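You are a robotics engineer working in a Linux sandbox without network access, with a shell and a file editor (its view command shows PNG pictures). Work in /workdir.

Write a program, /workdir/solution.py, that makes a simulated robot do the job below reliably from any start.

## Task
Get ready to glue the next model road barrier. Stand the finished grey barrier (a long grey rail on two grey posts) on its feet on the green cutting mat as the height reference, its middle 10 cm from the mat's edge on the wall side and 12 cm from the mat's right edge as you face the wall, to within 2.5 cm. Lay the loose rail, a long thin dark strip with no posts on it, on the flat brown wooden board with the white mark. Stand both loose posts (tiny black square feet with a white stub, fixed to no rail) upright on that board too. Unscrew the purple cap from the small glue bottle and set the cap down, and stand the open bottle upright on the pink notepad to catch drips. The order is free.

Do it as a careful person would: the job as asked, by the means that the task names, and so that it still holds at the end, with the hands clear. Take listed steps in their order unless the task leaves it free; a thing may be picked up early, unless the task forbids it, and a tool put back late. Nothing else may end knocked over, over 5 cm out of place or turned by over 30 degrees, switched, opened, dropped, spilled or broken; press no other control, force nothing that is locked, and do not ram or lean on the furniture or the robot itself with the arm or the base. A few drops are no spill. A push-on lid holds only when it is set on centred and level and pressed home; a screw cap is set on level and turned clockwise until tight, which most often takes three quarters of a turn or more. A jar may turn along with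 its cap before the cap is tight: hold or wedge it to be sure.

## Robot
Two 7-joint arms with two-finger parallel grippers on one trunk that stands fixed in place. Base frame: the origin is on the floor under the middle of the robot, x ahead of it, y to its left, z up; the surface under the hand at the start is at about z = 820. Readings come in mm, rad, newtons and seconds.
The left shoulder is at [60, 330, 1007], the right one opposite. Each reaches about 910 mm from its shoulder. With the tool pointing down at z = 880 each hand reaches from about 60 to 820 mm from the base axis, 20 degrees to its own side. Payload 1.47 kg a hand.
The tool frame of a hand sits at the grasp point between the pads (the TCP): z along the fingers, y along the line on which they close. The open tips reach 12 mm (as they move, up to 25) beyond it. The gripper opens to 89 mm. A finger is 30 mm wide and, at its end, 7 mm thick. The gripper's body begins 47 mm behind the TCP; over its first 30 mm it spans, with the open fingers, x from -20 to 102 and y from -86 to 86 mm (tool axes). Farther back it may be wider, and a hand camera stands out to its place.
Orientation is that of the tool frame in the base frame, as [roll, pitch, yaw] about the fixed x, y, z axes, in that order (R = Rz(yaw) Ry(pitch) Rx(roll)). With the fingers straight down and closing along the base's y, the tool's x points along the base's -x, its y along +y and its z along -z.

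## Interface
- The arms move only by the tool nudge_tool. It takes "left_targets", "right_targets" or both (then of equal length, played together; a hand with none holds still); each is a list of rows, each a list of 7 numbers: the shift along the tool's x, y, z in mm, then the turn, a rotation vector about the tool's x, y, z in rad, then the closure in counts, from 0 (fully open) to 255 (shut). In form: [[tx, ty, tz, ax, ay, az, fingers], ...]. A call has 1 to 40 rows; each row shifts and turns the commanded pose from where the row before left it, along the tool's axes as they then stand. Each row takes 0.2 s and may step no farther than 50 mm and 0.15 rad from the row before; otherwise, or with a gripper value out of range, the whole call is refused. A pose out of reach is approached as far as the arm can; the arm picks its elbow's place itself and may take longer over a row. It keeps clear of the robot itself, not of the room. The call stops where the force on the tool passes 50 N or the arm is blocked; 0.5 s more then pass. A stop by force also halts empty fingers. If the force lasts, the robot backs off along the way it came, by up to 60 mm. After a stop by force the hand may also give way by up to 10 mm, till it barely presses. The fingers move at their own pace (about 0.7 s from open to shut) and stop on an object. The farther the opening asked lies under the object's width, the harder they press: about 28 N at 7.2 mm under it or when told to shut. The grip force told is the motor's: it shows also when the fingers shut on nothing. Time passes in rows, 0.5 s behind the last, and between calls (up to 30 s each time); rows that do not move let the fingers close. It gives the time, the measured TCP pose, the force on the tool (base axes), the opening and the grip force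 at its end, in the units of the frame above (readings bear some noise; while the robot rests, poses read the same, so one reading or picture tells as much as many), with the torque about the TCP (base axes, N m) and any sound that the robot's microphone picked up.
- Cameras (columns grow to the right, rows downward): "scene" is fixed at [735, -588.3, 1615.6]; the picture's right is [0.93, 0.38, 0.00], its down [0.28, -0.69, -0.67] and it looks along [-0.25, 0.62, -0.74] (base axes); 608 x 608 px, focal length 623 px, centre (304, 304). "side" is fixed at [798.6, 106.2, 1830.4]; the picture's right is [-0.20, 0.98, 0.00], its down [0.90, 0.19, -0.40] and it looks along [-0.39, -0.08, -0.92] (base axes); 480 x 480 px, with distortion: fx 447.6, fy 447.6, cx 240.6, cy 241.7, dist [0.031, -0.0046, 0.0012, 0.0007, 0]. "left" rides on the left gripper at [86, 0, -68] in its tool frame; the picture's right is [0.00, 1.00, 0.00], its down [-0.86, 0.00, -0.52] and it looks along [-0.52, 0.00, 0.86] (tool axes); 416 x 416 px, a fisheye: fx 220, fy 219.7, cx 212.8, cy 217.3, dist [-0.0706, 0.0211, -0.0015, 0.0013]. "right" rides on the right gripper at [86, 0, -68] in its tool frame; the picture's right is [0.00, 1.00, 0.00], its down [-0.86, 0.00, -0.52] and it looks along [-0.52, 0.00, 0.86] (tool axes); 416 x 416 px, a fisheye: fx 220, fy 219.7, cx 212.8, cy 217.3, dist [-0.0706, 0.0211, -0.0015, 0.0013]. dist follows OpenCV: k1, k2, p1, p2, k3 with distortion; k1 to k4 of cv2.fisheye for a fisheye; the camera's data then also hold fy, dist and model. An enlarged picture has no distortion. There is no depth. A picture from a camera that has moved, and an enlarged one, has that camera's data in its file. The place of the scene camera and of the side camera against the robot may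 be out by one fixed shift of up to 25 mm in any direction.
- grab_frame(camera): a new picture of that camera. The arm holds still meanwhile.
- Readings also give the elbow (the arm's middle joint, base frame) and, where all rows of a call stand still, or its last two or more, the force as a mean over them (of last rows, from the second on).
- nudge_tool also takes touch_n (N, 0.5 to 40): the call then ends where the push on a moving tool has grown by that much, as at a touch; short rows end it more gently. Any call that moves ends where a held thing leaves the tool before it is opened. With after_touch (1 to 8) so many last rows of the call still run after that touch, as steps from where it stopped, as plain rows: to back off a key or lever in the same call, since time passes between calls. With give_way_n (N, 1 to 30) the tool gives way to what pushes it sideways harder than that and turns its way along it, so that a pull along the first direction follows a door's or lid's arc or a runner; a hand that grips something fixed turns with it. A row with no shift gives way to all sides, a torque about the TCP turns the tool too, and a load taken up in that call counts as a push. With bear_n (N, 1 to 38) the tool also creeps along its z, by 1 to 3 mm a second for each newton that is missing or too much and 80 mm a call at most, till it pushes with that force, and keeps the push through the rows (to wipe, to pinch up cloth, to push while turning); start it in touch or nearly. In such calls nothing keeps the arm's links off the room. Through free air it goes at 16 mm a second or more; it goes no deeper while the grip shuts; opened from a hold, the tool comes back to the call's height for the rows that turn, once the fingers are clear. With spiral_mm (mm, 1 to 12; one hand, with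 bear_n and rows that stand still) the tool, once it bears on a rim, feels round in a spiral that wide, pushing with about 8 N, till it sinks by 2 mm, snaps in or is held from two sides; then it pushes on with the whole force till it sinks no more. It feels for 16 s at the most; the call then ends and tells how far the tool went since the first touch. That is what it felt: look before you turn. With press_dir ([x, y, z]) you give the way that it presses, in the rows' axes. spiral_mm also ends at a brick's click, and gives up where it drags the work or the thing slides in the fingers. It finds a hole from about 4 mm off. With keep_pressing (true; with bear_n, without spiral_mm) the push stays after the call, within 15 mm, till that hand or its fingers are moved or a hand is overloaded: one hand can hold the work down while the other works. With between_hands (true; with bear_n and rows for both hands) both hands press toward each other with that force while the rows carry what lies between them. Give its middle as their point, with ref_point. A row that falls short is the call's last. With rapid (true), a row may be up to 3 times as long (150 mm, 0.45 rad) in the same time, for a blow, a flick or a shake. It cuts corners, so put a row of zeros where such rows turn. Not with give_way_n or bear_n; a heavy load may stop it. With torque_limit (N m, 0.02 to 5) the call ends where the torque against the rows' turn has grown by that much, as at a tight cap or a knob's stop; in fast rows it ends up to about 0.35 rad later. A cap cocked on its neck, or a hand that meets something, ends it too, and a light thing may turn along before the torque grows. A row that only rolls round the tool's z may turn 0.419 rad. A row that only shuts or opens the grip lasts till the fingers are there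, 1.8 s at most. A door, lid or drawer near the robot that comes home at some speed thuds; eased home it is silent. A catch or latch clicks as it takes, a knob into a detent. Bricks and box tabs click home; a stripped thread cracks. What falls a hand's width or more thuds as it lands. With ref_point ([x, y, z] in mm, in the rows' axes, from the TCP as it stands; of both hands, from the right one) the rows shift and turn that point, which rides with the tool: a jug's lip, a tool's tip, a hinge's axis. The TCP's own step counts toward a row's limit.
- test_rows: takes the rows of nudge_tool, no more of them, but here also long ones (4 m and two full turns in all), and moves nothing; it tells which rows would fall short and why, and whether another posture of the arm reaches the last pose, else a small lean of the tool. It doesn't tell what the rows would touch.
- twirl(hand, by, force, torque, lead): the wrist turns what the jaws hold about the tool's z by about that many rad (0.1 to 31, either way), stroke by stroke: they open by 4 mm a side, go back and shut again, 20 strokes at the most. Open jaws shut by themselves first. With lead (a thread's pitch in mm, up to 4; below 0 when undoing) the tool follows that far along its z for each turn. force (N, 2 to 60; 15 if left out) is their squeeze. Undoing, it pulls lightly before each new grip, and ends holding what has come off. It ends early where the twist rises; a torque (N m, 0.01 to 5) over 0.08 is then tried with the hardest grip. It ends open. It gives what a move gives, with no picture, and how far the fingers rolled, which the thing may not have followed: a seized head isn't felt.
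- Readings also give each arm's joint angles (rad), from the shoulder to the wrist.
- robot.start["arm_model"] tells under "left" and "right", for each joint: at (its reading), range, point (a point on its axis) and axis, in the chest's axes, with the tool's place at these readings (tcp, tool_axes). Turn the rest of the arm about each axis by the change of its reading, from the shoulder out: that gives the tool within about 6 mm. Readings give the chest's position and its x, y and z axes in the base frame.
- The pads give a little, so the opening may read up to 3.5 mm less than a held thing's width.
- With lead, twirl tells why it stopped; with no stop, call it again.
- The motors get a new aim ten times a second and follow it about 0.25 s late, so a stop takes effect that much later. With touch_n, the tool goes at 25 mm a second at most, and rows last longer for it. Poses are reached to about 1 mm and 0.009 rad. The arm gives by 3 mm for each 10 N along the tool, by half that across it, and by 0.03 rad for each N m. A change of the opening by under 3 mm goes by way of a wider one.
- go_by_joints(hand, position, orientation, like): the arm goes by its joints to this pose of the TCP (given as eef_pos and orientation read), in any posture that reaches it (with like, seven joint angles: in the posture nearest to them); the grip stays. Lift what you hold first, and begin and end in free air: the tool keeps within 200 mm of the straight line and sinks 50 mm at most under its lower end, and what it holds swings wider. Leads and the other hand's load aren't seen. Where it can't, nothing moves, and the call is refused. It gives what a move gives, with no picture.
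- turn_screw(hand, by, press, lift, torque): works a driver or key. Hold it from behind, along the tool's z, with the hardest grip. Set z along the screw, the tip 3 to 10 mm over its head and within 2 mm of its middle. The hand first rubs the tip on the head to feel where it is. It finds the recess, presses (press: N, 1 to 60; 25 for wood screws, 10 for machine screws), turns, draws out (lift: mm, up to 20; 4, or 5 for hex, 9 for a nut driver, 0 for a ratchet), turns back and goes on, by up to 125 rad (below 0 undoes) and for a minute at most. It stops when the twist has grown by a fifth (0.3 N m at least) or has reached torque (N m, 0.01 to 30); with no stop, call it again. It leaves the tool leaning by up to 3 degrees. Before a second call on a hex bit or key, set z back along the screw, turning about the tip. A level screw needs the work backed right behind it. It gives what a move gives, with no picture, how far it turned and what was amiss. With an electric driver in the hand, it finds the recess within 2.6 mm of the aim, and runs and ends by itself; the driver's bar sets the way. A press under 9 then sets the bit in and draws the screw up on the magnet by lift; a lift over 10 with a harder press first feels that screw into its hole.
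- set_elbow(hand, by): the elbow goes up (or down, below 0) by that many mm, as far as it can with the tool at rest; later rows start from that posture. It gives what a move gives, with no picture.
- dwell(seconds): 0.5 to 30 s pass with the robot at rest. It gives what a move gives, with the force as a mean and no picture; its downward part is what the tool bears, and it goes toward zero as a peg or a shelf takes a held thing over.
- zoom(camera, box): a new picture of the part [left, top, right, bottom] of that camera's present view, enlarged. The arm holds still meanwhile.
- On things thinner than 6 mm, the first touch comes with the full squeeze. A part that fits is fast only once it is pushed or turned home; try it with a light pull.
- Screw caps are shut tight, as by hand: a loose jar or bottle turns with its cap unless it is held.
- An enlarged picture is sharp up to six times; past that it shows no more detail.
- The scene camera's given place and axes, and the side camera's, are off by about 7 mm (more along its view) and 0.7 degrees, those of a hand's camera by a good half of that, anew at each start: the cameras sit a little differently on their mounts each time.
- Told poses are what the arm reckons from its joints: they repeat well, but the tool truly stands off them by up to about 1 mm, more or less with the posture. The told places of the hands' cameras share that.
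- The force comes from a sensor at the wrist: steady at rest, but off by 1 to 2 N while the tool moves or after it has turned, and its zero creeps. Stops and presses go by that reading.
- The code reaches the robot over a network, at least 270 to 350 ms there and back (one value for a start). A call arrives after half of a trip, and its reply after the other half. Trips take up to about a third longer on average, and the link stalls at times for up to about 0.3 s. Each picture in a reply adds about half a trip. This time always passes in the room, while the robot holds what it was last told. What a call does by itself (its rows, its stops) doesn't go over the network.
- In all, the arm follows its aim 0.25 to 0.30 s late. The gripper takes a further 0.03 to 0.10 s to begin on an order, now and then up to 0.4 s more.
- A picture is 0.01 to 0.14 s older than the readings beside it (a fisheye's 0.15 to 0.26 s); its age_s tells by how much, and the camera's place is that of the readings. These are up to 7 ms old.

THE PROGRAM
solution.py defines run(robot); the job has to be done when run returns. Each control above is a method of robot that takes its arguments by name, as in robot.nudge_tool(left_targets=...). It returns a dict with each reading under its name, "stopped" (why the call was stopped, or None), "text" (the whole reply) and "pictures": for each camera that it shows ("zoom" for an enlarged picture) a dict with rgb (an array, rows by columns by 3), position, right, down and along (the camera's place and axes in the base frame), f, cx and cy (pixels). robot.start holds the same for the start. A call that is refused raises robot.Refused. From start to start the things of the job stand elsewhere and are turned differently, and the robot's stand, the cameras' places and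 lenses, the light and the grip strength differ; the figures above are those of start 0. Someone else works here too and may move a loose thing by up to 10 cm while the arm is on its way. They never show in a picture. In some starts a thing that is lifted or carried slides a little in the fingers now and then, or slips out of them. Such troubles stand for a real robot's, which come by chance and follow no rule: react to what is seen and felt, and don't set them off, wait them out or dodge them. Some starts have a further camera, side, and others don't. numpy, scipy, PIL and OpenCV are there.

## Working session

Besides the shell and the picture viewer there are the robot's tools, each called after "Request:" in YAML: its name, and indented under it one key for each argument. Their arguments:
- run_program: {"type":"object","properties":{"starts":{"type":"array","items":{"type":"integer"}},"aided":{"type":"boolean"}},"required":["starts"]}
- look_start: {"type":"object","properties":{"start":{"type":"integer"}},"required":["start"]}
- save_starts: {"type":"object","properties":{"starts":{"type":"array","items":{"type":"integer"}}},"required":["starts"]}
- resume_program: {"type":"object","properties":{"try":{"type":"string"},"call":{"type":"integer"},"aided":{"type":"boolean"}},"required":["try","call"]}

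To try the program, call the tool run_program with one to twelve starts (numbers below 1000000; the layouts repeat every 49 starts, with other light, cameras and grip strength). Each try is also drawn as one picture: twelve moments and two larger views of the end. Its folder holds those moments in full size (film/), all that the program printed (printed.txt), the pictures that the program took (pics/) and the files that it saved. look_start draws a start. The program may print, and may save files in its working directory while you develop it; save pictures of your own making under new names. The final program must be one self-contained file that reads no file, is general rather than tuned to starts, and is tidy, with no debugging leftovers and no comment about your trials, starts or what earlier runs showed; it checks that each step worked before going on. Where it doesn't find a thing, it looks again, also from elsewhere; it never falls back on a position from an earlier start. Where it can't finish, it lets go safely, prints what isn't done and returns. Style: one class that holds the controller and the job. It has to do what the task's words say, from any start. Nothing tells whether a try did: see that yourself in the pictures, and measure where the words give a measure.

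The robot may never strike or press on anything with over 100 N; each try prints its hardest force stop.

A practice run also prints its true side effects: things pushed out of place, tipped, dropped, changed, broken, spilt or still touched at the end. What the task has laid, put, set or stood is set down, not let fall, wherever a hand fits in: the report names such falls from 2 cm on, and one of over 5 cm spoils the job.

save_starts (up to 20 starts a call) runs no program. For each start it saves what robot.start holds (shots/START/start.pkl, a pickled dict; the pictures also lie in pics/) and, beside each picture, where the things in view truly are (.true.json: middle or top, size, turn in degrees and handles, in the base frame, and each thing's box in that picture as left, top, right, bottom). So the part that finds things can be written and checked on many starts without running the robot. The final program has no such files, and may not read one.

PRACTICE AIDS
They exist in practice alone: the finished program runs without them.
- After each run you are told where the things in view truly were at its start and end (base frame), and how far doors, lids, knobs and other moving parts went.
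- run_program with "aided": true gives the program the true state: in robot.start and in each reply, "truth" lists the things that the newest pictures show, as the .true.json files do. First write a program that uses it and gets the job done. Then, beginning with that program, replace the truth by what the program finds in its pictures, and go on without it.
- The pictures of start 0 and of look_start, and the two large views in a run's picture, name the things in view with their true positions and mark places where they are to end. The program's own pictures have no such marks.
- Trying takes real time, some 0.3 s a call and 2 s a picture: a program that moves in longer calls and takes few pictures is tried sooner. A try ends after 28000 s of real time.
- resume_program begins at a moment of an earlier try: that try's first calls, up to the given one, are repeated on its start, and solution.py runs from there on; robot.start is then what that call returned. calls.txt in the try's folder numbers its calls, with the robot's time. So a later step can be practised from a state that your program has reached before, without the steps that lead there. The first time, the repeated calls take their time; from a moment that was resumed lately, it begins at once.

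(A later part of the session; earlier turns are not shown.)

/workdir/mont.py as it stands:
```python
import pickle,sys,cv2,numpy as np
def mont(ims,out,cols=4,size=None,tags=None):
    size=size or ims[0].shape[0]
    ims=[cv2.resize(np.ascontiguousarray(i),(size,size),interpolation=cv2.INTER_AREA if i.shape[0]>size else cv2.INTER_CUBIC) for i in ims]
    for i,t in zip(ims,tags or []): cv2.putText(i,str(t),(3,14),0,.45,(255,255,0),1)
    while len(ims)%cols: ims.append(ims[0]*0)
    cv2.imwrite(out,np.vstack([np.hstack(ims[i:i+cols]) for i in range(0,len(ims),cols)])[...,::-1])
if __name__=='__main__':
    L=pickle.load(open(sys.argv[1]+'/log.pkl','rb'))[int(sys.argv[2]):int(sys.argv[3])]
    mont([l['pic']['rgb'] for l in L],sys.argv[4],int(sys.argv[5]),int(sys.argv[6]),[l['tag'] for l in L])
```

```bash
cd /workdir && sed -n 740,1100p main.py; echo ------; cat dev.py; echo ------; cat ed.py; echo ------; cat off.py; echo -----; cat t3.py
```

```text
        level = self.on_table & (heights < TABLE + 4) & (grown(heights, 1) == heights)
        room = CELL * ndimage.distance_transform_edt(level)[::4, ::4] - MODELS[self.kinds[name]].radius
        points, room = GRID[::4, ::4][room > 15], room[room > 15]
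        costs = 0.2 * np.linalg.norm(points - near, axis=1) - room.clip(0, 45) + 3 * (heights[cells(points)] - TABLE)
        return [(np.r_[points[i], self.ground(points[i]), self.things[name].at[3] + turn], costs[i])
                for i in np.argsort(costs)[:60] for turn in (0, -30)]

    def barrier_spot(self):
        """10 cm from the mat's edge on the wall side and 12 cm from its right edge."""
        mat = self.things["mat"].at
        half_length, half_depth, top = MODELS["mat"].parts[0].max(0)
        return placed([[half_depth - 100, 120 - half_length, top]], [*mat[:3], wrapped(mat[3] + 90, 180)])[0]

    def goals(self, name):
        """The places where a thing may end, each with its cost."""
        if name == "cap":
            return self.free_spots(name, self.things[name].at[:2])
        surface = self.things[DESTINATIONS[name]]
        if name == "barrier":
            return [(np.r_[self.barrier_spot(), surface.at[3] + yaw], 0) for yaw in range(0, 360, 10)]
        if name == "bottle":
            spots = [(0, 0, yaw, 0) for yaw in range(0, 360, 20)]
        elif name == "rail":
            spots = [(0, y, yaw, abs(abs(y) - 28) / 2) for y in (-28, -14, 14, 28) for yaw in (0, 180)]
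        else:
            spots = [(x, y, yaw, abs(x) - 80) for x in (-100, -80, 80, 100) for y in (-20, 20)
                     for yaw in range(0, 360, 30)]
        top = MODELS[surface.kind].height
        return [(np.r_[placed([[x, y, top]], surface.at)[0], surface.at[3] + yaw], cost) for x, y, yaw, cost in spots]

    def in_place(self, name):
        thing = self.things[name]
        if name == "cap":
            return self.ground(thing.at) < TABLE + 4
        if name == "barrier":
            return apart(thing.at, self.barrier_spot()) < 15
        outline = placed(MODELS[thing.kind].parts[0], thing.at)
        return all(self.covers(self.things[DESTINATIONS[name]], point, 4) for point in outline)

    def effort(self, hand, pose, points, maps):
        """What a pose costs: without bound if out of reach or blocked, more if crowded or awkward."""
        if not self.reaches(hand, pose) or lift_needed(points, pose, maps[0]) > 1:
            return np.inf
        crowding = sum(lift_needed(points, pose, heights) > 1 for heights in maps[1:])
        twist = abs(pose[3] - bearing(pose[:3] - SHOULDER[hand]))
        return 12 * crowding + 0.05 * twist + 0.02 * apart(pose, SHOULDER[hand])

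    def clearance_maps(self, name):
        return [self.height_map(margin, [name]) for margin in (0, 4, 8, 16)]

    def best_release(self, hand, name, grasp, goals, maps):
        """The cost and pose of the best way to set a thing down with this grasp."""
        points = laden_points(self.kinds[name], grasp)
        facing = hand_pose(hand, grasp, self.things[name].at)[3]
        poses = [(hand_pose(hand, grasp, goal), cost) for goal, cost in goals]
        return min(((cost + self.effort(hand, pose, points, maps) + 0.05 * abs(pose[3] - facing), pose)
                    for pose, cost in poses), key=lambda option: option[0], default=(np.inf, None))

    def choose_grasp(self, name, goals):
        """The hand and grasp that best take a thing from where it is to one of the goals."""
        thing, maps = self.things[name], self.clearance_maps(name)
        least, best = np.inf, None
        for (grasp, cost), hand in product(GRASPS[thing.kind].options, SHOULDER):
            points = hand_points(round(grasp[4]), GRASPS[thing.kind].opening)
            cost += self.effort(hand, hand_pose(hand, grasp, thing.at), points, maps)
            if cost + min(extra for _, extra in goals) < least:
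                cost += self.best_release(hand, name, grasp, goals, maps)[0]
                if cost < least:
                    least, best = cost, (hand, grasp)
        if best is None:
            raise RuntimeError(f"no hand can take the {name} to its place")
        return best

    def route(self, hand, end):
        """A low way for the hand and its load to a little above a pose, round tall things if it can be."""
        load, start = self.held[hand], self.pose[hand]
        points = laden_points(self.kinds[load.name], load.grasp)[::2]
        near, wide = self.height_map(4, [load.name]), self.height_map(16, [load.name])
        sideways = heading(bearing(end - start) + 90)
        options = []
        for part, swerve, turned in product((0.2, 0.5, 0.8), range(-150, 151, 50), (0, 0.5, 1)):
            via = start + (end - start) * [part, part, part, turned, 0] + [*(swerve * sideways), 0, 0, 0]
            way = np.vstack([np.linspace(a, b, int(max(apart(a, b) / 16, abs(a[3] - b[3]) / 6)) + 2)
                             for a, b in ((start, via), (via, end))])
            # Close neighbours at either end are passed by the narrow margin.
            from_ends = np.minimum(*[np.abs(way - pose) @ [1, 1, 0, 1, 0] for pose in (start, end)])
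            lifts = np.where(from_ends < 25, lift_needed(points, way, near), lift_needed(points, way, wide))
            way[:, 2] = ndimage.maximum_filter1d(way[:, 2] + lifts, 5) + CARRY_GAP
            if all(self.reaches(hand, pose) for pose in way):
                over_bench = way[:, 2] - load.grasp[2] - TABLE
                options.append((over_bench.max() + 0.05 * over_bench.sum() + len(way), way))
        if not options:
            raise RuntimeError(f"there is no way to carry the {load.name}")
        return min(options, key=lambda option: option[0])[1]

    # ------------------------------------------------------------------ handling

    def holds(self, hand, kind):
        narrowest, widest = GRASPS[kind].widths
        return narrowest < self.width(hand) < widest

    def close_on(self, hand, pose, kind):
        """Bring the open fingers straight down round a thing and shut them on it."""
        self.sighted.clear()
        self.read_pose(hand)
        self.move(hand, [*pose[:2], self.pose[hand][2], *pose[3:]])
        self.grip(hand, GRASPS[kind].opening)
        if self.move(hand, raised(pose, 10 if kind == "rail" else 0), step=5, touch=6):
            raise RuntimeError(f"the fingers met something on their way to the {kind}")
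        # The thin rail is pinched off a surface only while the finger ends press on that.
        if kind == "rail" and self.feel_down(hand, pose[2] - (4 if pose[2] < self.ground(pose) + 20 else 0)):
            self.move(hand, raised(self.pose[hand], -2))
        self.grip(hand, 0)
        if not self.holds(hand, kind):
            self.grip(hand, GRASPS[kind].opening)
            raise RuntimeError(f"the fingers missed the {kind}")

    def take_hold(self, hand, name, grasp):
        """Go over a thing, make sure of its place with a last look, and grip it."""
        thing = self.things[name]
        planned = hand_pose(hand, grasp, thing.at)
        lift = lift_needed(hand_points(round(grasp[4]), WIDE), planned, self.height_map(12))
        self.fly(hand, raised(planned, max(45, lift + 15)))
        if not self.glance(hand, name, 0.35):
            raise RuntimeError(f"the {name} is no longer under the hand")
        pose = hand_pose(hand, grasp, thing.at)
        if apart(pose, planned) > 7 or abs(pose[3] - planned[3]) > 20:
            raise RuntimeError(f"the {name} is not where it was")
        self.close_on(hand, pose, thing.kind)
        self.held[hand] = SimpleNamespace(name=name, grasp=grasp, lifted=False)

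    def carry(self, hand, end):
        load = self.held[hand]
        way = self.route(hand, end)
        load.lifted = True
        try:
            self.move(hand, way[0], step=8)
            self.move(hand, *way[1:])
        finally:
            self.things[load.name].at = load_place(load.grasp, self.pose[hand])
        if not self.holds(hand, self.kinds[load.name]):
            raise RuntimeError(f"the {load.name} slipped out of the fingers")

    def deliver(self, hand, goals):
        """Carry the hand's load to over the best of the goals."""
        load = self.held[hand]
        cost, pose = self.best_release(hand, load.name, load.grasp, goals, self.clearance_maps(load.name))
        if cost == np.inf:
            raise RuntimeError(f"there is no room for the {load.name}")
        self.carry(hand, pose)

    def set_down(self, hand):
        """Lower the hand's load till it rests, let go of it and draw the hand up."""
        self.sighted.clear()
        load = self.held.pop(hand)
        thing = self.things[load.name]
        if self.holds(hand, thing.kind):
            rest = self.ground(thing.at) + load.grasp[2]
            if self.pose[hand][2] > rest + 20:
                self.move(hand, raised(self.pose[hand], rest + 14 - self.pose[hand][2]), step=3, touch=4)
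            self.feel_down(hand, TABLE + load.grasp[2] - 6)
            self.grip(hand, GRASPS[thing.kind].opening)
        thing.at[2] = self.ground(thing.at)
        self.move(hand, raised(self.pose[hand], max(MODELS[thing.kind].height - load.grasp[2], 0) + 35), step=12)

    def let_go(self):
        """After a trouble: set down what is still held, on a free spot, and take both hands away."""
        for hand in SHOULDER:
            self.read_pose(hand)
            load = self.held.get(hand)
            with suppress(*self.troubles):
                if load and self.holds(hand, self.kinds[load.name]) and load.lifted:
                    self.deliver(hand, self.free_spots(load.name, self.things[load.name].at[:2]))
            with suppress(*self.troubles):
                if load:
                    self.set_down(hand)
                elif self.opening[hand] == 0:
                    self.grip(hand, self.width(hand) + 14)
            with suppress(*self.troubles):
                self.park(hand)

    # ------------------------------------------------------------------ the job

    def set_aside(self, name, near):
        spots = self.free_spots(name, near)
        hand, grasp = self.choose_grasp(name, spots)
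        self.take_hold(hand, name, grasp)
        self.deliver(hand, spots)
        self.set_down(hand)

    def put_in_place(self, name):
        surface = self.things[DESTINATIONS[name]]
        hand, grasp = self.choose_grasp(name, self.goals(name))
        self.take_hold(hand, name, grasp)
        for _ in range(3):
            aimed_at = surface.at
            self.deliver(hand, self.goals(name))
            if not self.glance(hand, surface.kind, 0.1):
                break
            if surface.at is aimed_at:
                self.set_down(hand)
                return
        raise RuntimeError(f"the {surface.kind} is not where it was")

    def plan_unscrewing(self):
        """A side grasp on the bottle for the right hand, and the left hand's poses through one stroke."""
        bottle, maps = self.things["bottle"], self.clearance_maps("bottle")
        options = []
        for facing, tilt, lean in product(range(70, 131, 15), (68, 60), (28, 35, 42)):
            grasp = np.array([0, 0, 30, facing - bottle.at[3], tilt])
            cost = self.effort("right", hand_pose("right", grasp, bottle.at), hand_points(tilt, 45), maps)
            stroke = [np.r_[bottle.at[:2], bottle.at[2] + CAP_PINCH, facing - turn, lean] for turn in range(225, 129, -5)]
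            stroke = [pose for pose in stroke if self.reaches("left", pose) and self.reaches("left", raised(pose, 50))]
            if cost < np.inf and len(stroke) > 9:
                cost += 0.3 * abs(facing - 100) + abs(tilt - 68) + abs(lean - 30) - 2 * len(stroke)
                options.append((cost, grasp, stroke))
        return min(options, key=lambda option: option[0])[1:] if options else None

    def unscrew(self, stroke):
        """Turn the cap, stroke by stroke, till a light pull lifts it."""
        self.close_on("left", stroke[0], "cap")
        sweep = stroke[-1][3] - stroke[0][3]
        for turned in np.arange(sweep, 1200, sweep):
            self.move("left", *stroke[1:])
            if turned > 260:
                if not self.move("left", raised(stroke[-1], 7), step=1, touch=4):
                    return
                self.move("left", stroke[-1])
            self.grip("left", GRASPS["cap"].opening)
            self.move("left", stroke[0])
            self.grip("left", 0)
            if not self.holds("left", "cap"):
                break
        raise RuntimeError("the cap does not come off")

    def open_bottle(self):
        self.find("bottle")
        if not self.plan_unscrewing():
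            self.set_aside("bottle", WORKPLACE)
            self.find("bottle")
        plan = self.plan_unscrewing()
        if not plan:
            raise RuntimeError("the hands cannot both get at the bottle")
        hold, stroke = plan
        bottle = self.things["bottle"]
        self.take_hold("right", "bottle", hold)
        stroke = [np.r_[bottle.at[:2], pose[2:]] for pose in stroke]
        self.move("left", raised(stroke[0], 90) - [*(70 * heading(stroke[0][3])), 0, 0, 0], raised(stroke[0], 45))
        self.unscrew(stroke)

        grasp = np.array([0, 0, CAP_PINCH - CAP_SEAT, 0, stroke[-1][4]])
        self.kinds.update(bottle="open bottle", cap="cap")
        bottle.kind = "open bottle"
        self.things["cap"] = SimpleNamespace(kind="cap", at=load_place(grasp, self.pose["left"]))
        self.held["left"] = SimpleNamespace(name="cap", grasp=grasp, lifted=True)
        away = heading(self.pose["right"][3])
        self.deliver("left", [(spot, cost) for spot, cost in self.free_spots("cap", bottle.at[:2] + 60 * away)
                              if (spot[:2] - bottle.at[:2]) @ away > 25])
        self.set_down("left")
        self.park("left")
        self.set_down("right")

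    def settle(self, name):
        """See whether a thing is in its place, and bring it there if not. True if it was there already."""
        if name in ("cap", "bottle") and "cap" not in self.kinds:
            self.open_bottle()
            self.find("cap")
            return False
        if DESTINATIONS[name]:
            self.find(DESTINATIONS[name])
        self.find(name)
        if self.in_place(name):
            return True
        if DESTINATIONS[name]:
            self.put_in_place(name)
        else:
            self.set_aside(name, self.things[name].at[:2])
        self.find(name)
        if not self.in_place(name):
            raise RuntimeError(f"the {name} did not end in its place")
        return False

    def attempt(self, step, *arguments):
        """Run a step, and once more after a trouble. Gives its result, or None."""
        for _ in range(2):
            try:
                return step(*arguments)
            except self.troubles as trouble:
                print("Trouble:", trouble)
                self.let_go()
        return None

    def run(self):
        self.survey()
        for _ in range(4):
            undone = [name for name in DESTINATIONS if not self.attempt(self.settle, name)]
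            if not undone:
                break
        for hand in SHOULDER:
            self.attempt(self.park, hand)
        print("Not seen in its place: " + ", ".join(undone) if undone else "Everything is in its place.")


def run(robot):
    GluingSetup(robot).run()
------


import pickle as _pk, time as _time, sys as _sys
class _Proxy:
    def __init__(s, r):
        s.r = r; s.start = r.start; s.Refused = r.Refused; s.log = [('start', {}, r.start)]; s.f = open('trace.txt', 'w')
    def __getattr__(s, n):
        def call(**k):
            o = getattr(s.r, n)(**k); s.log.append((n, k, o))
            f = _sys._getframe(1); st = []; nm = ""; j = f.f_locals.get("self") or f.f_locals.get("j")
            while f and f.f_code.co_name not in ('run', 'attempt'): st.append(f.f_code.co_name); nm = f.f_locals.get('name', ''); f = f.f_back
            h = 'left' if 'left_targets' in k or k.get('camera') == 'left' else 'right'
            if n == 'nudge_tool':
                A = Rotation.from_euler('xyz', o[h + '_orientation']).as_matrix()
                P = np.r_[o[h + '_eef_pos'] + PINCH * A[:, 2], wrapped(bearing(A[:, 1]) + 90), np.degrees(np.arctan2(A[2, 0], -A[2, 2]))]
                print(len(s.log) - 1, round(o['time_s']), nm, '<'.join(st[:2] if st[:1] == ["grip"] else st[1:3]), h[0], len(k[h + '_targets']), 'T' if 'touch_n' in k else '', np.round(P, 1).tolist(), 'F', o[h + '_ft_force'], 'w', o[h + '_grip_width'], o[h + '_grasp_force'], (o['stopped'] or '').replace('the force on the tool changed by as much as was asked; the commanded pose now lies on the row\'s line, as far along as the tool got', 'touch'),
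                      [l for l in o['text'].split('\n') if not l.startswith(('left_', 'right_', 'time_s', 'chest', 'left joints', 'right joints', 'stopped', 'stops so'))] or '', file=s.f)
            else:
                print(len(s.log) - 1, nm, n, h, '<'.join(st[1:3]), file=s.f)
                o['belief'] = _pk.dumps((j.things, j.held, j.lens_error, j.kinds, j.pose)); o['where'] = (st, _sys._getframe(2).f_locals.get('wanted'))
                s.j = j
            return o
        return call
    def save(s):
        s.f.close(); _pk.dump(s.log, open('log.pkl', 'wb')); _pk.dump((s.j.clutter, s.j.on_table), open('chart.pkl', 'wb'))
_run = run
def run(robot):
    global print
    p = _Proxy(robot); _print = print
    def print(*a, file=None):
        _print(*a, file=file)
        if file is None: _print('##', *a, file=p.f)
    try: _run(p)
    finally: p.save(); print = _print
------
def sub(*pairs,f='main.py'):
    s=open(f).read()
    for a,b in zip(pairs[::2],pairs[1::2]):
        assert s.count(a)==1,(s.count(a),a)
        s=s.replace(a,b)
    open(f,'w').write(s)
def method(name,new,f='main.py'):
    """replace a whole method (with decorator) by new text"""
    import re
    s=open(f).read()
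    m=re.search(r'(    @\w+\n)?    def '+name+r'\(.*?\n(?=\n    (def |@|# ---)|\n\ndef |\Z)',s,re.S);assert m,name
    open(f,'w').write(s[:m.start()]+(new.strip('\n')+'\n' if new.strip() else '')+s[m.end()+(0 if new.strip() else 1):])
------
"""offline helpers: load a run's log as shots"""
import pickle,sys,time,glob,numpy as np,cv2
from types import SimpleNamespace
import main as M
from mont import mont
np.set_printoptions(precision=1,suppress=True,linewidth=200)
NAME={'mat':'cutting mat','board':'diorama base board','pad':'sticky notes','barrier':'grey model barrier','rail':'barrier rail','post':'barrier post','bottle':'super glue bottle','open bottle':'super glue bottle','cap':'super glue cap'}
def load(run):
    L=pickle.load(open(run+'/log.pkl','rb'));j=M.GluingSetup(SimpleNamespace(start=L[0][2],Refused=KeyError));shots=[]
    for h in('left','right'):
        s=j.snapshot(h,L[0][2]['pictures'][h]);s.truth=L[0][2].get('truth',[]);s.n=0;shots.append(s)
    for i,(n,k,o) in enumerate(L):
        if 'left_eef_pos' in o: j.state=o
        if n=='grab_frame' and k['camera'] in('left','right'):
            s=j.snapshot(k['camera'],o['pictures'][k['camera']]);s.truth=o.get('truth',[]);s.n=i;shots.append(s)
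    return j,shots,L
def err(t,truth):
    c=[x for x in truth if x['name']==NAME[t.kind]]
    if not c: return np.array([999.,999])
    return min((t.at[:2]-x['centre'][:2] for x in c),key=np.linalg.norm)
def draw(j,v,things,chan=None):
    im=(np.clip(v.rgb*190,0,255) if chan is None else np.repeat(v.channels[chan][...,None]*255,3,2)).astype('u1');im[~v.seen]=im[~v.seen]//2+np.uint8([0,0,60])
    for t in things:
        for p in M.MODELS[t.kind].parts:
            cv2.polylines(im,[cv2.convexHull((j.pixels(v,M.placed(p,t.at))*16).astype('i4'))],True,(255,0,0),1,cv2.LINE_AA,4)
    return im
def at_call(run,n,L=None):
    """controller with the belief it had at picture call n, and the view"""
    L=L or pickle.load(open(run+'/log.pkl','rb'));j=M.GluingSetup(SimpleNamespace(start=L[0][2],Refused=KeyError))
    j.state=[o for _,_,o in L[:n+1] if 'left_eef_pos' in o][-1];_,k,o=L[n];h=k['camera']
    j.things,j.held,j.lens_error,j.kinds,j.pose=pickle.loads(o['belief']);j.clutter,j.on_table=pickle.load(open(run+'/chart.pkl','rb'))
    j.robot.grab_frame=lambda camera:o;j.truth=o.get('truth',[]);j.hand=h;j.where,j.wanted=o['where']
    return j,j.view(j.snapshot(h))
-----
from off import *
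ims=[]
for run in sorted(sum((glob.glob(a) for a in sys.argv[1:]),[])):
    j,shots,L=load(run);truth=shots[0].truth;t0=time.time();j.state=L[0][2]
    sets=[[shots[i] for i in ((2,3,4,7,8,9) if '005' in run else range(2,8))],[]];j.look_round=lambda s:sets.pop(0)
    G=j.gather;C={}
    def gather(V,kind):
        if kind not in C:
            m=M.MODELS[kind];C[kind]=fs=G(V,kind);print(' |',kind[:4],*[f"{t.score:.2f}/{np.linalg.norm(err(t,truth)):.0f}" for t in fs[:4]],end='')
        return C[kind]
    j.gather=gather;print(run[5:],end='')
    j.survey();print(' z',j.things['rail'].at[2].round(1) if 'rail' in j.things else '',len(j.things),max(np.linalg.norm(err(t,truth)) for t in j.things.values()).round(1),round(time.time()-t0),'s')
    im=cv2.applyColorMap(np.clip((j.clutter-820)*3,0,255).astype('u1'),cv2.COLORMAP_TURBO)[...,::-1].copy();im[~j.on_table]=90;im[(j.relief(j.things.values())>820)&(j.clutter==820)]//=2;ims.append(cv2.resize(im[::-1,::-1],None,fx=1.4,fy=1.4,interpolation=0))
while len(ims)%3: ims.append(ims[0]*0)
cv2.imwrite('my/a.png',np.vstack([np.hstack(ims[i:i+3]) for i in range(0,len(ims),3)])[...,::-1])
```

```bash
cd /workdir && cat main.py dev.py > solution.py && ls runs && cat v.py && cat g.py && cat mont.py && cat t5.py
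```

```text
002_start0
003_start0
004_start1
004_start11
004_start13
004_start3
004_start8
004_start9
005_start1
005_start13
005_start19
005_start2
005_start3
005_start9
006_start0
007_start0
008_start0
009_start0
010_start0
011_start0
011_start1
011_start9
"""v.py run call[:name] ... : show view, channel and fit"""
from off import *
ims=[];tags=[]
for a in sys.argv[1:]:
    if not a[0].isdigit(): run=a;L=pickle.load(open(run+'/log.pkl','rb'));continue
    n,*name=a.split(':');j,v=at_call(run,int(n),L);name=name[0] if name else j.wanted;t=j.things[name];f=j.fit([v],t.kind,t.at)
    print(n,name,t.at,'->',f.at,round(f.score,2),round(f.share,2),j.genuine(v,f),'err',err(f,j.truth))
    u,w=j.pixels(v,f.at[:3]).astype(int);R=int(min(370,M.MODELS[t.kind].radius*260/(v.eye[2]-830)+35));u,w=np.clip([u,w],R,740-R);c=np.s_[w-R:w+R,u-R:u+R]
    ims+=[draw(j,v,[])[c],draw(j,v,[f],M.MODELS[t.kind].colour)[c]];tags+=[n,name]
mont(ims,"my/a.png",4 if len(ims)<9 else 6,380 if len(ims)<9 else 290,tags)
"""list every glance: wanted thing, belief error, fit"""
from off import *
for run in sorted(sum((glob.glob(a) for a in sys.argv[1:]),[])):
    L=pickle.load(open(run+'/log.pkl','rb'));out=[]
    for n,(f,k,o) in enumerate(L):
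        if f=='grab_frame' and o['where'][1]:
            j,v=at_call(run,n,L);t=j.things[j.wanted];g=j.fit([v],t.kind,t.at)
            ok=j.credible(v,g,0);e=np.linalg.norm(err(g,j.truth))
            out.append(f"{n}{j.where[2][0]}:{j.wanted[:4]} {g.score:.2f}/{g.share:.1f}{'' if j.genuine(v,g) else '!'}{'' if ok else ' NO'}{f' e{e:.0f}' if e>2.5 else ''}")
    print(run,' | '.join(out))
import pickle,sys,cv2,numpy as np
def mont(ims,out,cols=4,size=None,tags=None):
    size=size or ims[0].shape[0]
    ims=[cv2.resize(np.ascontiguousarray(i),(size,size),interpolation=cv2.INTER_AREA if i.shape[0]>size else cv2.INTER_CUBIC) for i in ims]
    for i,t in zip(ims,tags or []): cv2.putText(i,str(t),(3,14),0,.45,(255,255,0),1)
    while len(ims)%cols: ims.append(ims[0]*0)
    cv2.imwrite(out,np.vstack([np.hstack(ims[i:i+cols]) for i in range(0,len(ims),cols)])[...,::-1])
if __name__=='__main__':
    L=pickle.load(open(sys.argv[1]+'/log.pkl','rb'))[int(sys.argv[2]):int(sys.argv[3])]
    mont([l['pic']['rgb'] for l in L],sys.argv[4],int(sys.argv[5]),int(sys.argv[6]),[l['tag'] for l in L])
"""fit score of one kind at its true place in all pictures"""
from off import *
kind=sys.argv[1]
for run in sorted(sum((glob.glob(a) for a in sys.argv[2:]),[])):
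    j,shots,L=load(run);out=[]
    for s in shots[:40]:
        c=[x for x in s.truth if x['name']==NAME[kind]]
        if not c: continue
        v=j.view(s);t=j.fit([v],kind,[*c[0]['centre'][:2],c[0]['foot_top_z'][0],c[0]['yaw']])
        if t.share>.3:
            d=j.detect(v,kind,.7)
            out.append(f"{s.n}:{t.score:.2f}{'' if j.genuine(v,t) else '!'}"+''.join(f"[F{x.score:.2f}]" for x in d if np.linalg.norm(err(x,s.truth))>20)+('miss' if t.share>.7 and not any(np.linalg.norm(err(x,s.truth))<20 for x in d) else ''))
    print(run,*out)
```

Request:
run_program:
  starts: [2,3,4,5,6,7]
  aided: true

```text
start 2: the program ran to its end; ended at 392 s after 169 calls; force stops 0; side effects: none; picture: runs/012_start2/film.png
truly, at the start (base frame, mm): grey model barrier middle [364.0, -155.0, 829.0], turned -90.0 degrees; cutting mat middle [715.0, 0.0, 821.0], turned -90.0 degrees; barrier rail middle [380.0, 280.0, 852.0], turned -90.0 degrees; diorama base board middle [490.0, 50.0, 824.0], turned -90.0 degrees; super glue bottle middle [480.0, -160.0, 862.0], turned -90.0 degrees; sticky notes middle [460.0, -260.0, 825.0], turned -168.0 degrees; barrier post middle [314.0, 82.0, 829.0], turned -95.0 degrees; barrier post middle [315.0, -52.0, 829.0], turned -125.0 degrees; super glue cap middle [480.0, -160.0, 892.0], turned -90.0 degrees; sanding block middle [380.0, 280.0, 835.0], turned 0.0 degrees; glued barrier rail middle [690.0, 59.0, 836.0], turned -106.0 degrees; glued barrier post middle [680.0, -9.0, 832.0], turned -100.0 degrees; pigment dish middle [600.0, -290.0, 826.0], turned -90.0 degrees; glued barrier post middle [716.0, 125.0, 832.0], turned -106.0 degrees; pencil middle [690.0, 265.0, 824.0], turned 2.0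 degrees
truly, at the end (base frame, mm): grey model barrier middle [767.0, -104.0, 832.0], turned -110.0 degrees; cutting mat middle [715.0, 0.0, 821.0], turned -90.0 degrees; barrier rail middle [463.0, 50.0, 831.0], turned -90.0 degrees; diorama base board middle [490.0, 50.0, 824.0], turned -90.0 degrees; super glue bottle middle [463.0, -259.0, 872.0], turned -97.0 degrees; sticky notes middle [460.0, -260.0, 825.0], turned -168.0 degrees; barrier post middle [512.0, 131.0, 838.0], turned -90.0 degrees; barrier post middle [512.0, -28.0, 838.0], turned -150.0 degrees; sanding block middle [380.0, 280.0, 835.0], turned 0.0 degrees; rusty model barrier middle [600.0, 460.0, 829.0], turned -90.0 degrees; pigment dish middle [600.0, -290.0, 826.0], turned -90.0 degrees; scouring sponge middle [630.0, -480.0, 836.0]; primer can middle [630.0, -585.0, 891.0], turned -90.0 degrees; super glue cap middle [384.0, -109.0, 836.0], turned -164.0 degrees; black pigment brush middle [680.0, -395.0, 825.0], turned 0.0 degrees; red paint brush middle [680.0, -360.0, 825.0], turned 0.0 degrees
truly, parts that move: primer spray button slides from 0 (shut) to 3 (open) mm: -0 at the start, -0 to -0 on the way, -0 at the end; height gauge head slides from 0 (shut) to 95 (open) mm: 60 at the start, 60 to 60 on the way, 60 at the end
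Everything is in its place.

start 3: the program ran to its end; ended at 474 s after 217 calls; force stops 0; side effects: none; picture: runs/012_start3/film.png
truly, at the start (base frame, mm): grey model barrier middle [317.0, -162.0, 829.0], turned -90.0 degrees; cutting mat middle [715.0, 50.0, 821.0], turned -90.0 degrees; barrier rail middle [380.0, 330.0, 852.0], turned -90.0 degrees; diorama base board middle [490.0, 100.0, 824.0], turned -90.0 degrees; super glue bottle middle [480.0, -110.0, 862.0], turned -90.0 degrees; sticky notes middle [412.0, -349.0, 825.0], turned -34.0 degrees; barrier post middle [328.0, 97.0, 829.0], turned -12.0 degrees; barrier post middle [396.0, 46.0, 829.0], turned -155.0 degrees; super glue cap middle [480.0, -110.0, 892.0], turned -90.0 degrees; pigment dish middle [600.0, -240.0, 826.0], turned -90.0 degrees; sanding block middle [380.0, 330.0, 835.0], turned 0.0 degrees; primer spray button middle [630.0, -535.0, 972.0], slid to -0.0 (shut 0.0, open 3.0); scouring sponge middle [630.0, -430.0, 836.0]; brown paint dish middle [690.0, -240.0, 826.0], turned -90.0 degrees; red paint brush middle [680.0, -310.0, 825.0], turned 0.0 degrees; black pigment brush middle [680.0, -345.0, 825.0], turned 0.0 degrees
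truly, at the end (base frame, mm): grey model barrier middle [765.0, -53.0, 832.0], turned -120.0 degrees; cutting mat middle [715.0, 50.0, 821.0], turned -90.0 degrees; barrier rail middle [462.0, 97.0, 831.0], turned -90.0 degrees; diorama base board middle [490.0, 100.0, 824.0], turned -90.0 degrees; super glue bottle middle [415.0, -348.0, 872.0], turned -93.0 degrees; sticky notes middle [412.0, -349.0, 825.0], turned -34.0 degrees; barrier post middle [512.0, 19.0, 838.0], turned -16.0 degrees; barrier post middle [513.0, 177.0, 838.0], turned -150.0 degrees; sanding block middle [380.0, 330.0, 835.0], turned 0.0 degrees; primer spray button middle [630.0, -535.0, 972.0], slid to -0.0 (shut 0.0, open 3.0); rusty model barrier middle [600.0, 510.0, 829.0], turned -90.0 degrees; primer can middle [630.0, -535.0, 891.0], turned -90.0 degrees; scouring sponge middle [630.0, -430.0, 836.0]; pigment dish middle [600.0, -240.0, 826.0], turned -90.0 degrees; pencil middle [690.0, 315.0, 824.0], turned 2.0 degrees; black pigment brush middle [680.0, -345.0, 825.0], turned 0.0 degrees
truly, parts that move: primer spray button slides from 0 (shut) to 3 (open) mm: -0 at the start, -0 to -0 on the way, -0 at the end; height gauge head slides from 0 (shut) to 95 (open) mm: 60 at the start, 60 to 60 on the way, 60 at the end
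Trouble: there is no way to carry the barrier
Trouble: there is no way to carry the barrier
Trouble: there is no way to carry the barrier
Everything is in its place.

start 4: the program ran to its end; ended at 376 s after 166 calls; force stops 0; side effects: none; picture: runs/012_start4/film.png
truly, at the start (base frame, mm): grey model barrier middle [360.0, -166.0, 829.0], turned -90.0 degrees; cutting mat middle [715.0, 0.0, 821.0], turned -90.0 degrees; barrier rail middle [380.0, 280.0, 852.0], turned -90.0 degrees; diorama base board middle [490.0, 50.0, 824.0], turned -90.0 degrees; super glue bottle middle [480.0, -160.0, 862.0], turned -90.0 degrees; sticky notes middle [402.0, -477.0, 825.0], turned 12.0 degrees; barrier post middle [319.0, 88.0, 829.0], turned -137.0 degrees; barrier post middle [412.0, -79.0, 829.0], turned -57.0 degrees; super glue cap middle [480.0, -160.0, 892.0], turned -90.0 degrees; sanding block middle [380.0, 280.0, 835.0], turned 0.0 degrees; glued barrier rail middle [690.0, 59.0, 836.0], turned -106.0 degrees; pigment dish middle [600.0, -290.0, 826.0], turned -90.0 degrees
truly, at the end (base frame, mm): grey model barrier middle [766.0, -105.0, 832.0], turned -110.0 degrees; cutting mat middle [715.0, 0.0, 821.0], turned -90.0 degrees; barrier rail middle [462.0, 50.0, 831.0], turned -90.0 degrees; diorama base board middle [490.0, 50.0, 824.0], turned -90.0 degrees; super glue bottle middle [404.0, -476.0, 872.0], turned -98.0 degrees; sticky notes middle [402.0, -477.0, 825.0], turned 12.0 degrees; barrier post middle [510.0, 129.0, 838.0], turned -120.0 degrees; barrier post middle [511.0, -31.0, 838.0], turned -60.0 degrees; sanding block middle [380.0, 280.0, 835.0], turned 0.0 degrees; rusty model barrier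 middle [600.0, 460.0, 829.0], turned -90.0 degrees; pigment dish middle [600.0, -290.0, 826.0], turned -90.0 degrees; scouring sponge middle [630.0, -480.0, 836.0]; primer can middle [630.0, -585.0, 891.0], turned -90.0 degrees; black pigment brush middle [680.0, -395.0, 825.0], turned 0.0 degrees; red paint brush middle [680.0, -360.0, 825.0], turned 0.0 degrees; height gauge head middle [757.0, 455.0, 945.0], slid to 60.0 (shut 0.0, open 95.0)
truly, parts that move: primer spray button slides from 0 (shut) to 3 (open) mm: -0 at the start, -0 to -0 on the way, -0 at the end; height gauge head slides from 0 (shut) to 95 (open) mm: 60 at the start, 60 to 60 on the way, 60 at the end
Everything is in its place.

start 5: the program ran to its end; ended at 363 s after 160 calls; force stops 0; side effects: none; picture: runs/012_start5/film.png
truly, at the start (base frame, mm): grey model barrier middle [463.0, -285.0, 829.0], turned -90.0 degrees; cutting mat middle [765.0, 0.0, 821.0], turned -90.0 degrees; barrier rail middle [430.0, 280.0, 852.0], turned -90.0 degrees; diorama base board middle [540.0, 50.0, 824.0], turned -90.0 degrees; super glue bottle middle [530.0, -160.0, 862.0], turned -90.0 degrees; sticky notes middle [394.0, -399.0, 825.0], turned -166.0 degrees; barrier post middle [422.0, 52.0, 829.0], turned 166.0 degrees; barrier post middle [352.0, -59.0, 829.0], turned -123.0 degrees; super glue cap middle [530.0, -160.0, 892.0], turned -90.0 degrees; sanding block middle [430.0, 280.0, 835.0], turned 0.0 degrees; pigment dish middle [650.0, -290.0, 826.0], turned -90.0 degrees
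truly, at the end (base frame, mm): grey model barrier middle [817.0, -106.0, 832.0], turned -150.0 degrees; cutting mat middle [765.0, 0.0, 821.0], turned -90.0 degrees; barrier rail middle [515.0, 52.0, 831.0], turned -89.0 degrees; diorama base board middle [540.0, 50.0, 824.0], turned -90.0 degrees; super glue bottle middle [398.0, -398.0, 872.0], turned -88.0 degrees; sticky notes middle [394.0, -399.0, 825.0], turned -166.0 degrees; barrier post middle [555.0, 125.0, 838.0], turned 152.0 degrees; barrier post middle [560.0, -29.0, 838.0], turned -152.0 degrees; sanding block middle [430.0, 280.0, 835.0], turned 0.0 degrees; rusty model barrier middle [650.0, 460.0, 829.0], turned -90.0 degrees; super glue cap middle [448.0, -126.0, 836.0], turned -110.0 degrees; primer spray button middle [680.0, -585.0, 972.0], slid to -0.0 (shut 0.0, open 3.0); pigment dish middle [650.0, -290.0, 826.0], turned -90.0 degrees; scouring sponge middle [680.0, -480.0, 836.0]; primer can middle [680.0, -585.0, 891.0], turned -90.0 degrees; black pigment brush middle [730.0, -395.0, 825.0], turned 0.0 degrees
truly, parts that move: primer spray button slides from 0 (shut) to 3 (open) mm: -0 at the start, -0 to -0 on the way, -0 at the end; height gauge head slides from 0 (shut) to 95 (open) mm: 60 at the start, 60 to 60 on the way, 60 at the end
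Everything is in its place.

start 6: the program ran to its end; ended at 359 s after 167 calls; force stops 0; side effects: none; picture: runs/012_start6/film.png
truly, at the start (base frame, mm): grey model barrier middle [471.0, -257.0, 829.0], turned -90.0 degrees; cutting mat middle [765.0, 50.0, 821.0], turned -90.0 degrees; barrier rail middle [430.0, 330.0, 852.0], turned -90.0 degrees; diorama base board middle [540.0, 100.0, 824.0], turned -90.0 degrees; super glue bottle middle [530.0, -110.0, 862.0], turned -90.0 degrees; sticky notes middle [546.0, -330.0, 825.0], turned -122.0 degrees; barrier post middle [458.0, 132.0, 829.0], turned 35.0 degrees; barrier post middle [381.0, 48.0, 829.0], turned -124.0 degrees; super glue cap middle [530.0, -110.0, 892.0], turned -90.0 degrees; sanding block middle [430.0, 330.0, 835.0], turned 0.0 degrees; pigment dish middle [650.0, -240.0, 826.0], turned -90.0 degrees; glued barrier rail middle [740.0, 109.0, 836.0], turned -106.0 degrees; glued barrier post middle [730.0, 41.0, 832.0], turned -100.0 degrees
truly, at the end (base frame, mm): grey model barrier middle [816.0, -56.0, 832.0], turned -150.0 degrees; cutting mat middle [765.0, 50.0, 821.0], turned -90.0 degrees; barrier rail middle [514.0, 98.0, 831.0], turned -90.0 degrees; diorama base board middle [540.0, 100.0, 824.0], turned -90.0 degrees; super glue bottle middle [549.0, -332.0, 872.0], turned -91.0 degrees; sticky notes middle [546.0, -330.0, 825.0], turned -122.0 degrees; barrier post middle [563.0, 19.0, 838.0], turned 60.0 degrees; barrier post middle [561.0, 179.0, 838.0], turned -120.0 degrees; sanding block middle [430.0, 330.0, 835.0], turned 0.0 degrees; rusty model barrier middle [650.0, 510.0, 829.0], turned -90.0 degrees; primer can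 middle [680.0, -535.0, 891.0], turned -90.0 degrees; scouring sponge middle [680.0, -430.0, 836.0]; pigment dish middle [650.0, -240.0, 826.0], turned -90.0 degrees; super glue cap middle [449.0, -63.0, 836.0], turned -174.0 degrees; black pigment brush middle [730.0, -345.0, 825.0], turned 0.0 degrees; pencil middle [740.0, 315.0, 824.0], turned 2.0 degrees
truly, parts that move: primer spray button slides from 0 (shut) to 3 (open) mm: -0 at the start, -0 to -0 on the way, -0 at the end; height gauge head slides from 0 (shut) to 95 (open) mm: 60 at the start, 60 to 60 on the way, 60 at the end
Trouble: the barrier is not where it was
Everything is in its place.

start 7: the program ran to its end; ended at 376 s after 165 calls; force stops 0; side effects: none; picture: runs/012_start7/film.png
truly, at the start (base frame, mm): grey model barrier middle [496.0, -215.0, 829.0], turned -90.0 degrees; cutting mat middle [815.0, 0.0, 821.0], turned -90.0 degrees; barrier rail middle [480.0, 280.0, 852.0], turned -90.0 degrees; diorama base board middle [597.0, 98.0, 824.0], turned 97.0 degrees; super glue bottle middle [580.0, -160.0, 862.0], turned -90.0 degrees; sticky notes middle [546.0, -440.0, 825.0], turned -15.0 degrees; barrier post middle [491.0, 68.0, 829.0], turned -39.0 degrees; barrier post middle [421.0, 11.0, 829.0], turned 123.0 degrees; super glue cap middle [580.0, -160.0, 892.0], turned -90.0 degrees; sanding block middle [480.0, 280.0, 835.0], turned 0.0 degrees; pigment dish middle [700.0, -290.0, 826.0], turned -90.0 degrees
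truly, at the end (base frame, mm): grey model barrier middle [865.0, -106.0, 832.0], turned -150.0 degrees; cutting mat middle [815.0, 0.0, 821.0], turned -90.0 degrees; barrier rail middle [570.0, 92.0, 831.0], turned -82.0 degrees; diorama base board middle [597.0, 98.0, 824.0], turned 97.0 degrees; super glue bottle middle [549.0, -439.0, 872.0], turned -93.0 degrees; sticky notes middle [546.0, -440.0, 825.0], turned -15.0 degrees; barrier post middle [630.0, 21.0, 838.0], turned -22.0 degrees; barrier post middle [608.0, 178.0, 838.0], turned 129.0 degrees; sanding block middle [480.0, 280.0, 835.0], turned 0.0 degrees; rusty model barrier middle [700.0, 460.0, 829.0], turned -90.0 degrees; pigment dish middle [700.0, -290.0, 826.0], turned -90.0 degrees; super glue cap middle [530.0, -93.0, 836.0], turned -109.0 degrees; scouring sponge middle [730.0, -480.0, 836.0]; primer can middle [730.0, -585.0, 891.0], turned -90.0 degrees
truly, parts that move: primer spray button slides from 0 (shut) to 3 (open) mm: -0 at the start, -0 to -0 on the way, -0 at the end; height gauge head slides from 0 (shut) to 95 (open) mm: 60 at the start, 60 to 60 on the way, 60 at the end
Everything is in its place.
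```

```bash
cd /workdir && cut -c1-170 runs/012_start3/trace.txt | sed -n 14,90p
```

```text
14  grab_frame right look_round<survey
15 60 barrier park<fly r 2  [400.3, -399.7, 1029.5, 0.2, 10.1] F [2.2, -0.5, 1.4] w 88.8 0.1  
16 64 barrier fly<find l 13  [660.0, 74.5, 960.0, -23.1, 14.9] F [-0.4, -0.1, 0.1] w 88.8 0.1  
17 barrier grab_frame left glance<find
18 66 barrier rise<park l 2  [660.1, 74.6, 1000.4, -23.1, 14.9] F [-0.1, -0.2, -0.2] w 88.8 0.1  
19 69 barrier park<fly l 11  [399.6, 399.5, 1030.4, -0.2, 10.1] F [-0.5, -0.4, -0.3] w 88.8 0.1  
20 72 barrier fly<find r 9  [265.6, -195.4, 959.1, 33.1, 14.9] F [2.6, -0.8, 1.3] w 88.8 0.0  
21 barrier grab_frame right glance<find
22 76 barrier fly<take_hold r 10  [310.7, -162.1, 882.3, 90.2, 14.7] F [2.1, -0.7, 1.4] w 88.8 0.1  
23 barrier set_elbow right fly<take_hold
24 barrier grab_frame right glance<take_hold
25 80 barrier close_on<take_hold r 1  [309.0, -161.9, 882.4, 90.2, 15.3] F [1.8, -0.8, 1.1] w 88.8 0.2  
26 82 barrier grip<close_on r 2  [309.3, -161.8, 882.6, 90.1, 15.3] F [2.0, -0.7, 1.1] w 19.6 0.0  
27 84 barrier close_on<take_hold r 9 T [309.4, -162.0, 837.9, 90.2, 15.3] F [0.4, 0.3, 0.1] w 19.6 0.1  
28 86 barrier grip<close_on r 2  [309.2, -162.0, 837.8, 90.1, 15.3] F [0.3, 0.2, 0.2] w 3.1 25.0  
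## Trouble: there is no way to carry the barrier
29 88  feel_down<set_down r 6 T [309.4, -162.0, 837.7, 90.1, 15.3] F [-0.3, -0.2, 0.2] w 3.1 25.2 stopped in row 2 (right hand): touch 
30 89  feel_down<set_down r 6 T [309.9, -161.7, 838.0, 90.2, 15.2] F [-0.3, -0.1, 0.5] w 3.1 25.4 stopped in row 3 (right hand): touch 
31 91  grip<set_down r 2  [309.1, -161.8, 838.1, 90.2, 15.2] F [0.0, 0.1, 0.2] w 19.9 0.1  
32 92  set_down<let_go r 3  [309.1, -162.1, 874.2, 90.2, 15.4] F [0.4, 0.2, 0.1] w 19.9 0.1  
33 94  rise<park r 4  [309.1, -162.3, 999.3, 90.1, 15.4] F [0.0, 0.0, -0.1] w 19.9 0.1  
34 98  park<let_go r 13  [399.7, -401.1, 1029.8, 0.1, 10.1] F [0.1, -0.1, 0.2] w 19.9 0.0  
35 101 barrier fly<find l 13  [659.6, 75.3, 958.8, -23.1, 14.9] F [-0.3, -0.1, 0.1] w 88.8 0.0  
36 barrier grab_frame left glance<find
37 103 barrier rise<park l 2  [659.4, 75.9, 999.1, -23.0, 14.9] F [-0.4, -0.1, 0.0] w 88.8 0.0  
38 107 barrier park<fly l 11  [399.9, 400.0, 1029.6, -0.2, 9.8] F [-0.5, -0.1, 0.1] w 88.8 0.0  
39 110 barrier fly<find r 9  [264.8, -195.1, 959.7, 33.4, 15.0] F [0.8, 0.3, 0.4] w 88.8 0.0  
40 barrier grab_frame right glance<find
41 114 barrier fly<take_hold r 10  [309.9, -161.7, 882.6, 89.9, 14.8] F [0.1, -0.1, -0.7] w 88.8 0.0  
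42 barrier grab_frame right glance<take_hold
43 116 barrier close_on<take_hold r 1  [309.6, -160.8, 882.7, 90.5, 15.2] F [0.1, 0.0, -0.5] w 88.8 0.0  
44 118 barrier grip<close_on r 2  [309.2, -161.3, 883.4, 90.4, 15.3] F [0.0, 0.1, -0.1] w 19.6 0.0  
45 120 barrier close_on<take_hold r 9 T [309.4, -161.1, 838.0, 90.4, 15.3] F [0.2, -0.4, -0.1] w 19.6 0.0  
46 122 barrier grip<close_on r 2  [309.4, -161.1, 838.0, 90.4, 15.3] F [0.3, -0.3, -0.2] w 3.1 25.5  
## Trouble: there is no way to carry the barrier
47 124  feel_down<set_down r 6 T [309.6, -161.0, 838.0, 90.4, 15.4] F [-0.3, 0.2, 0.3] w 3.1 25.3 stopped in row 3 (right hand): touch 
48 125  feel_down<set_down r 6 T [309.8, -161.0, 838.0, 90.4, 15.4] F [0.1, -0.3, 0.6] w 3.1 25.1 stopped in row 3 (right hand): touch 
49 127  grip<set_down r 2  [309.8, -161.0, 838.0, 90.4, 15.4] F [0.2, -0.2, 0.1] w 19.9 0.1  
50 128  set_down<let_go r 3  [309.5, -161.0, 874.3, 90.5, 15.4] F [-0.5, 0.0, 0.0] w 19.9 0.1  
51 130  rise<park r 4  [309.6, -161.2, 1000.0, 90.4, 15.3] F [-0.3, -0.1, 0.1] w 19.9 0.0  
52 133  park<let_go r 13  [400.6, -400.0, 1030.0, 0.0, 9.9] F [0.3, 0.2, 0.5] w 19.9 0.1  
53 136 cap fly<find r 9  [426.3, -135.7, 959.5, 28.0, 14.7] F [0.2, -0.2, 1.0] w 88.8 0.1  
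54 cap grab_frame right glance<find
55 142 cap fly<take_hold r 15  [479.7, -109.6, 895.1, 100.2, 67.6] F [0.3, -0.6, -0.5] w 88.8 0.1  
56 cap grab_frame right glance<take_hold
57 144 cap close_on<take_hold r 1  [479.5, -108.9, 894.0, 100.1, 68.1] F [-0.1, -0.9, -0.7] w 88.8 0.1  
58 145 cap grip<close_on r 2  [479.4, -108.7, 894.3, 100.2, 68.1] F [0.4, -0.9, -0.9] w 45.1 0.0  
59 148 cap close_on<take_hold r 10 T [479.3, -109.1, 848.6, 100.2, 68.2] F [-0.1, 0.1, -0.3] w 45.1 0.0  
60 150 cap grip<close_on r 2  [479.1, -109.2, 848.7, 100.2, 68.1] F [-0.1, 0.2, -0.1] w 26.3 27.9  
61 156 cap open_bottle<settle l 20  [478.4, -108.8, 941.9, -125.1, 28.0] F [-0.1, 0.2, -0.1] w 88.8 0.0  
62 157 cap close_on<unscrew l 1  [479.4, -109.4, 941.9, -125.1, 28.0] F [-0.1, 0.3, -0.2] w 88.8 0.0  
63 158 cap grip<close_on l 2  [479.5, -109.4, 942.0, -125.1, 28.0] F [0.0, 0.2, 0.0] w 33.6 0.0  
64 161 cap close_on<unscrew l 10 T [479.7, -109.0, 895.8, -125.1, 28.1] F [0.0, 0.1, 0.0] w 33.6 0.0  
65 163 cap grip<close_on l 2  [480.1, -109.0, 895.9, -125.1, 28.0] F [1.2, -0.6, -0.1] w 20.4 28.0  
66 167 cap unscrew<open_bottle l 19  [479.8, -109.5, 897.5, -29.8, 28.3] F [2.8, -2.1, 2.6] w 20.4 27.4  
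67 170 cap grip<unscrew l 2  [479.9, -109.6, 897.5, -29.8, 28.4] F [-0.2, -0.1, 0.2] w 34.4 0.0  
68 173 cap unscrew<open_bottle l 13  [478.3, -107.7, 895.3, -125.2, 27.9] F [0.1, 0.2, 0.0] w 34.4 0.1  
69 175 cap grip<unscrew l 2  [479.4, -108.2, 896.1, -125.0, 28.0] F [2.3, -1.4, 0.1] w 19.9 28.2  
70 179 cap unscrew<open_bottle l 19  [479.0, -108.8, 897.5, -30.1, 28.3] F [1.6, -1.5, 2.5] w 19.9 27.9  
71 181 cap grip<unscrew l 2  [477.8, -107.9, 896.0, -30.0, 28.2] F [-0.2, -0.3, 0.1] w 34.4 0.0  
72 184 cap unscrew<open_bottle l 13  [477.3, -107.3, 895.7, -125.2, 27.9] F [0.3, 0.1, -0.4] w 34.4 0.1  
73 186 cap grip<unscrew l 2  [478.8, -107.7, 896.2, -125.0, 28.0] F [2.9, -2.0, 0.0] w 19.9 27.4  
74 191 cap unscrew<open_bottle l 19  [478.6, -107.9, 897.8, -29.9, 28.7] F [4.2, -1.1, 1.7] w 19.9 28.1  
75 193 cap unscrew<open_bottle l 7 T [477.5, -107.3, 902.3, -30.0, 28.3] F [0.0, -0.2, 0.2] w 19.9 27.6  
76 197 cap carry<deliver l 12  [476.3, -107.9, 995.4, -30.1, 28.0] F [-0.4, -0.2, -0.1] w 19.9 28.1  
77 200 cap carry<deliver l 13  [385.5, -61.5, 850.4, -30.1, 28.0] F [-0.1, 0.0, 0.0] w 19.9 28.1  
78 204 cap feel_down<set_down l 17 T [385.9, -62.0, 838.5, -30.1, 28.0] F [0.0, 0.0, 0.3] w 19.9 27.7 stopped in row 14 (left hand): touch 
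79 205 cap feel_down<set_down l 5 T [386.0, -62.0, 838.5, -30.1, 28.0] F [0.0, -0.1, 0.3] w 19.9 27.7 stopped in row 3 (left hand): touch 
80 207 cap grip<set_down l 2  [385.9, -62.0, 838.5, -30.1, 28.0] F [-0.1, 0.0, -0.1] w 34.4 0.0  
81 208 cap set_down<open_bottle l 4  [385.3, -62.2, 886.2, -30.1, 28.1] F [-0.3, -0.1, -0.1] w 34.4 0.1  
82 210 cap rise<park l 4  [385.9, -60.6, 999.7, -30.1, 28.2] F [0.0, -0.1, -0.3] w 34.4 0.1  
83 214 cap park<open_bottle l 12  [399.5, 399.6, 1027.2, 0.0, 9.9] F [-0.1, 0.0, -0.2] w 34.4 0.1  
84 216 cap feel_down<set_down r 6 T [479.8, -108.7, 848.7, 100.0, 68.2] F [0.1, -0.2, 0.3] w 26.3 27.9 stopped in row 3 (right hand): touch 
85 217 cap feel_down<set_down r 5 T [479.8, -108.7, 848.7, 100.0, 68.2] F [0.4, 0.1, 0.4] w 26.3 28.1 stopped in row 2 (right hand): touch 
86 218 cap grip<set_down r 2  [479.7, -108.8, 848.7, 100.0, 68.2] F [0.3, 0.0, 0.1] w 45.1 0.1  
87 221 cap set_down<open_bottle r 8  [479.2, -108.9, 938.5, 100.0, 68.2] F [0.4, 0.1, 0.5] w 45.1 0.1  
88 224 cap fly<find r 13  [341.6, -103.0, 959.7, 38.8, 15.2] F [0.0, 0.6, 1.8] w 88.5 0.1  
```

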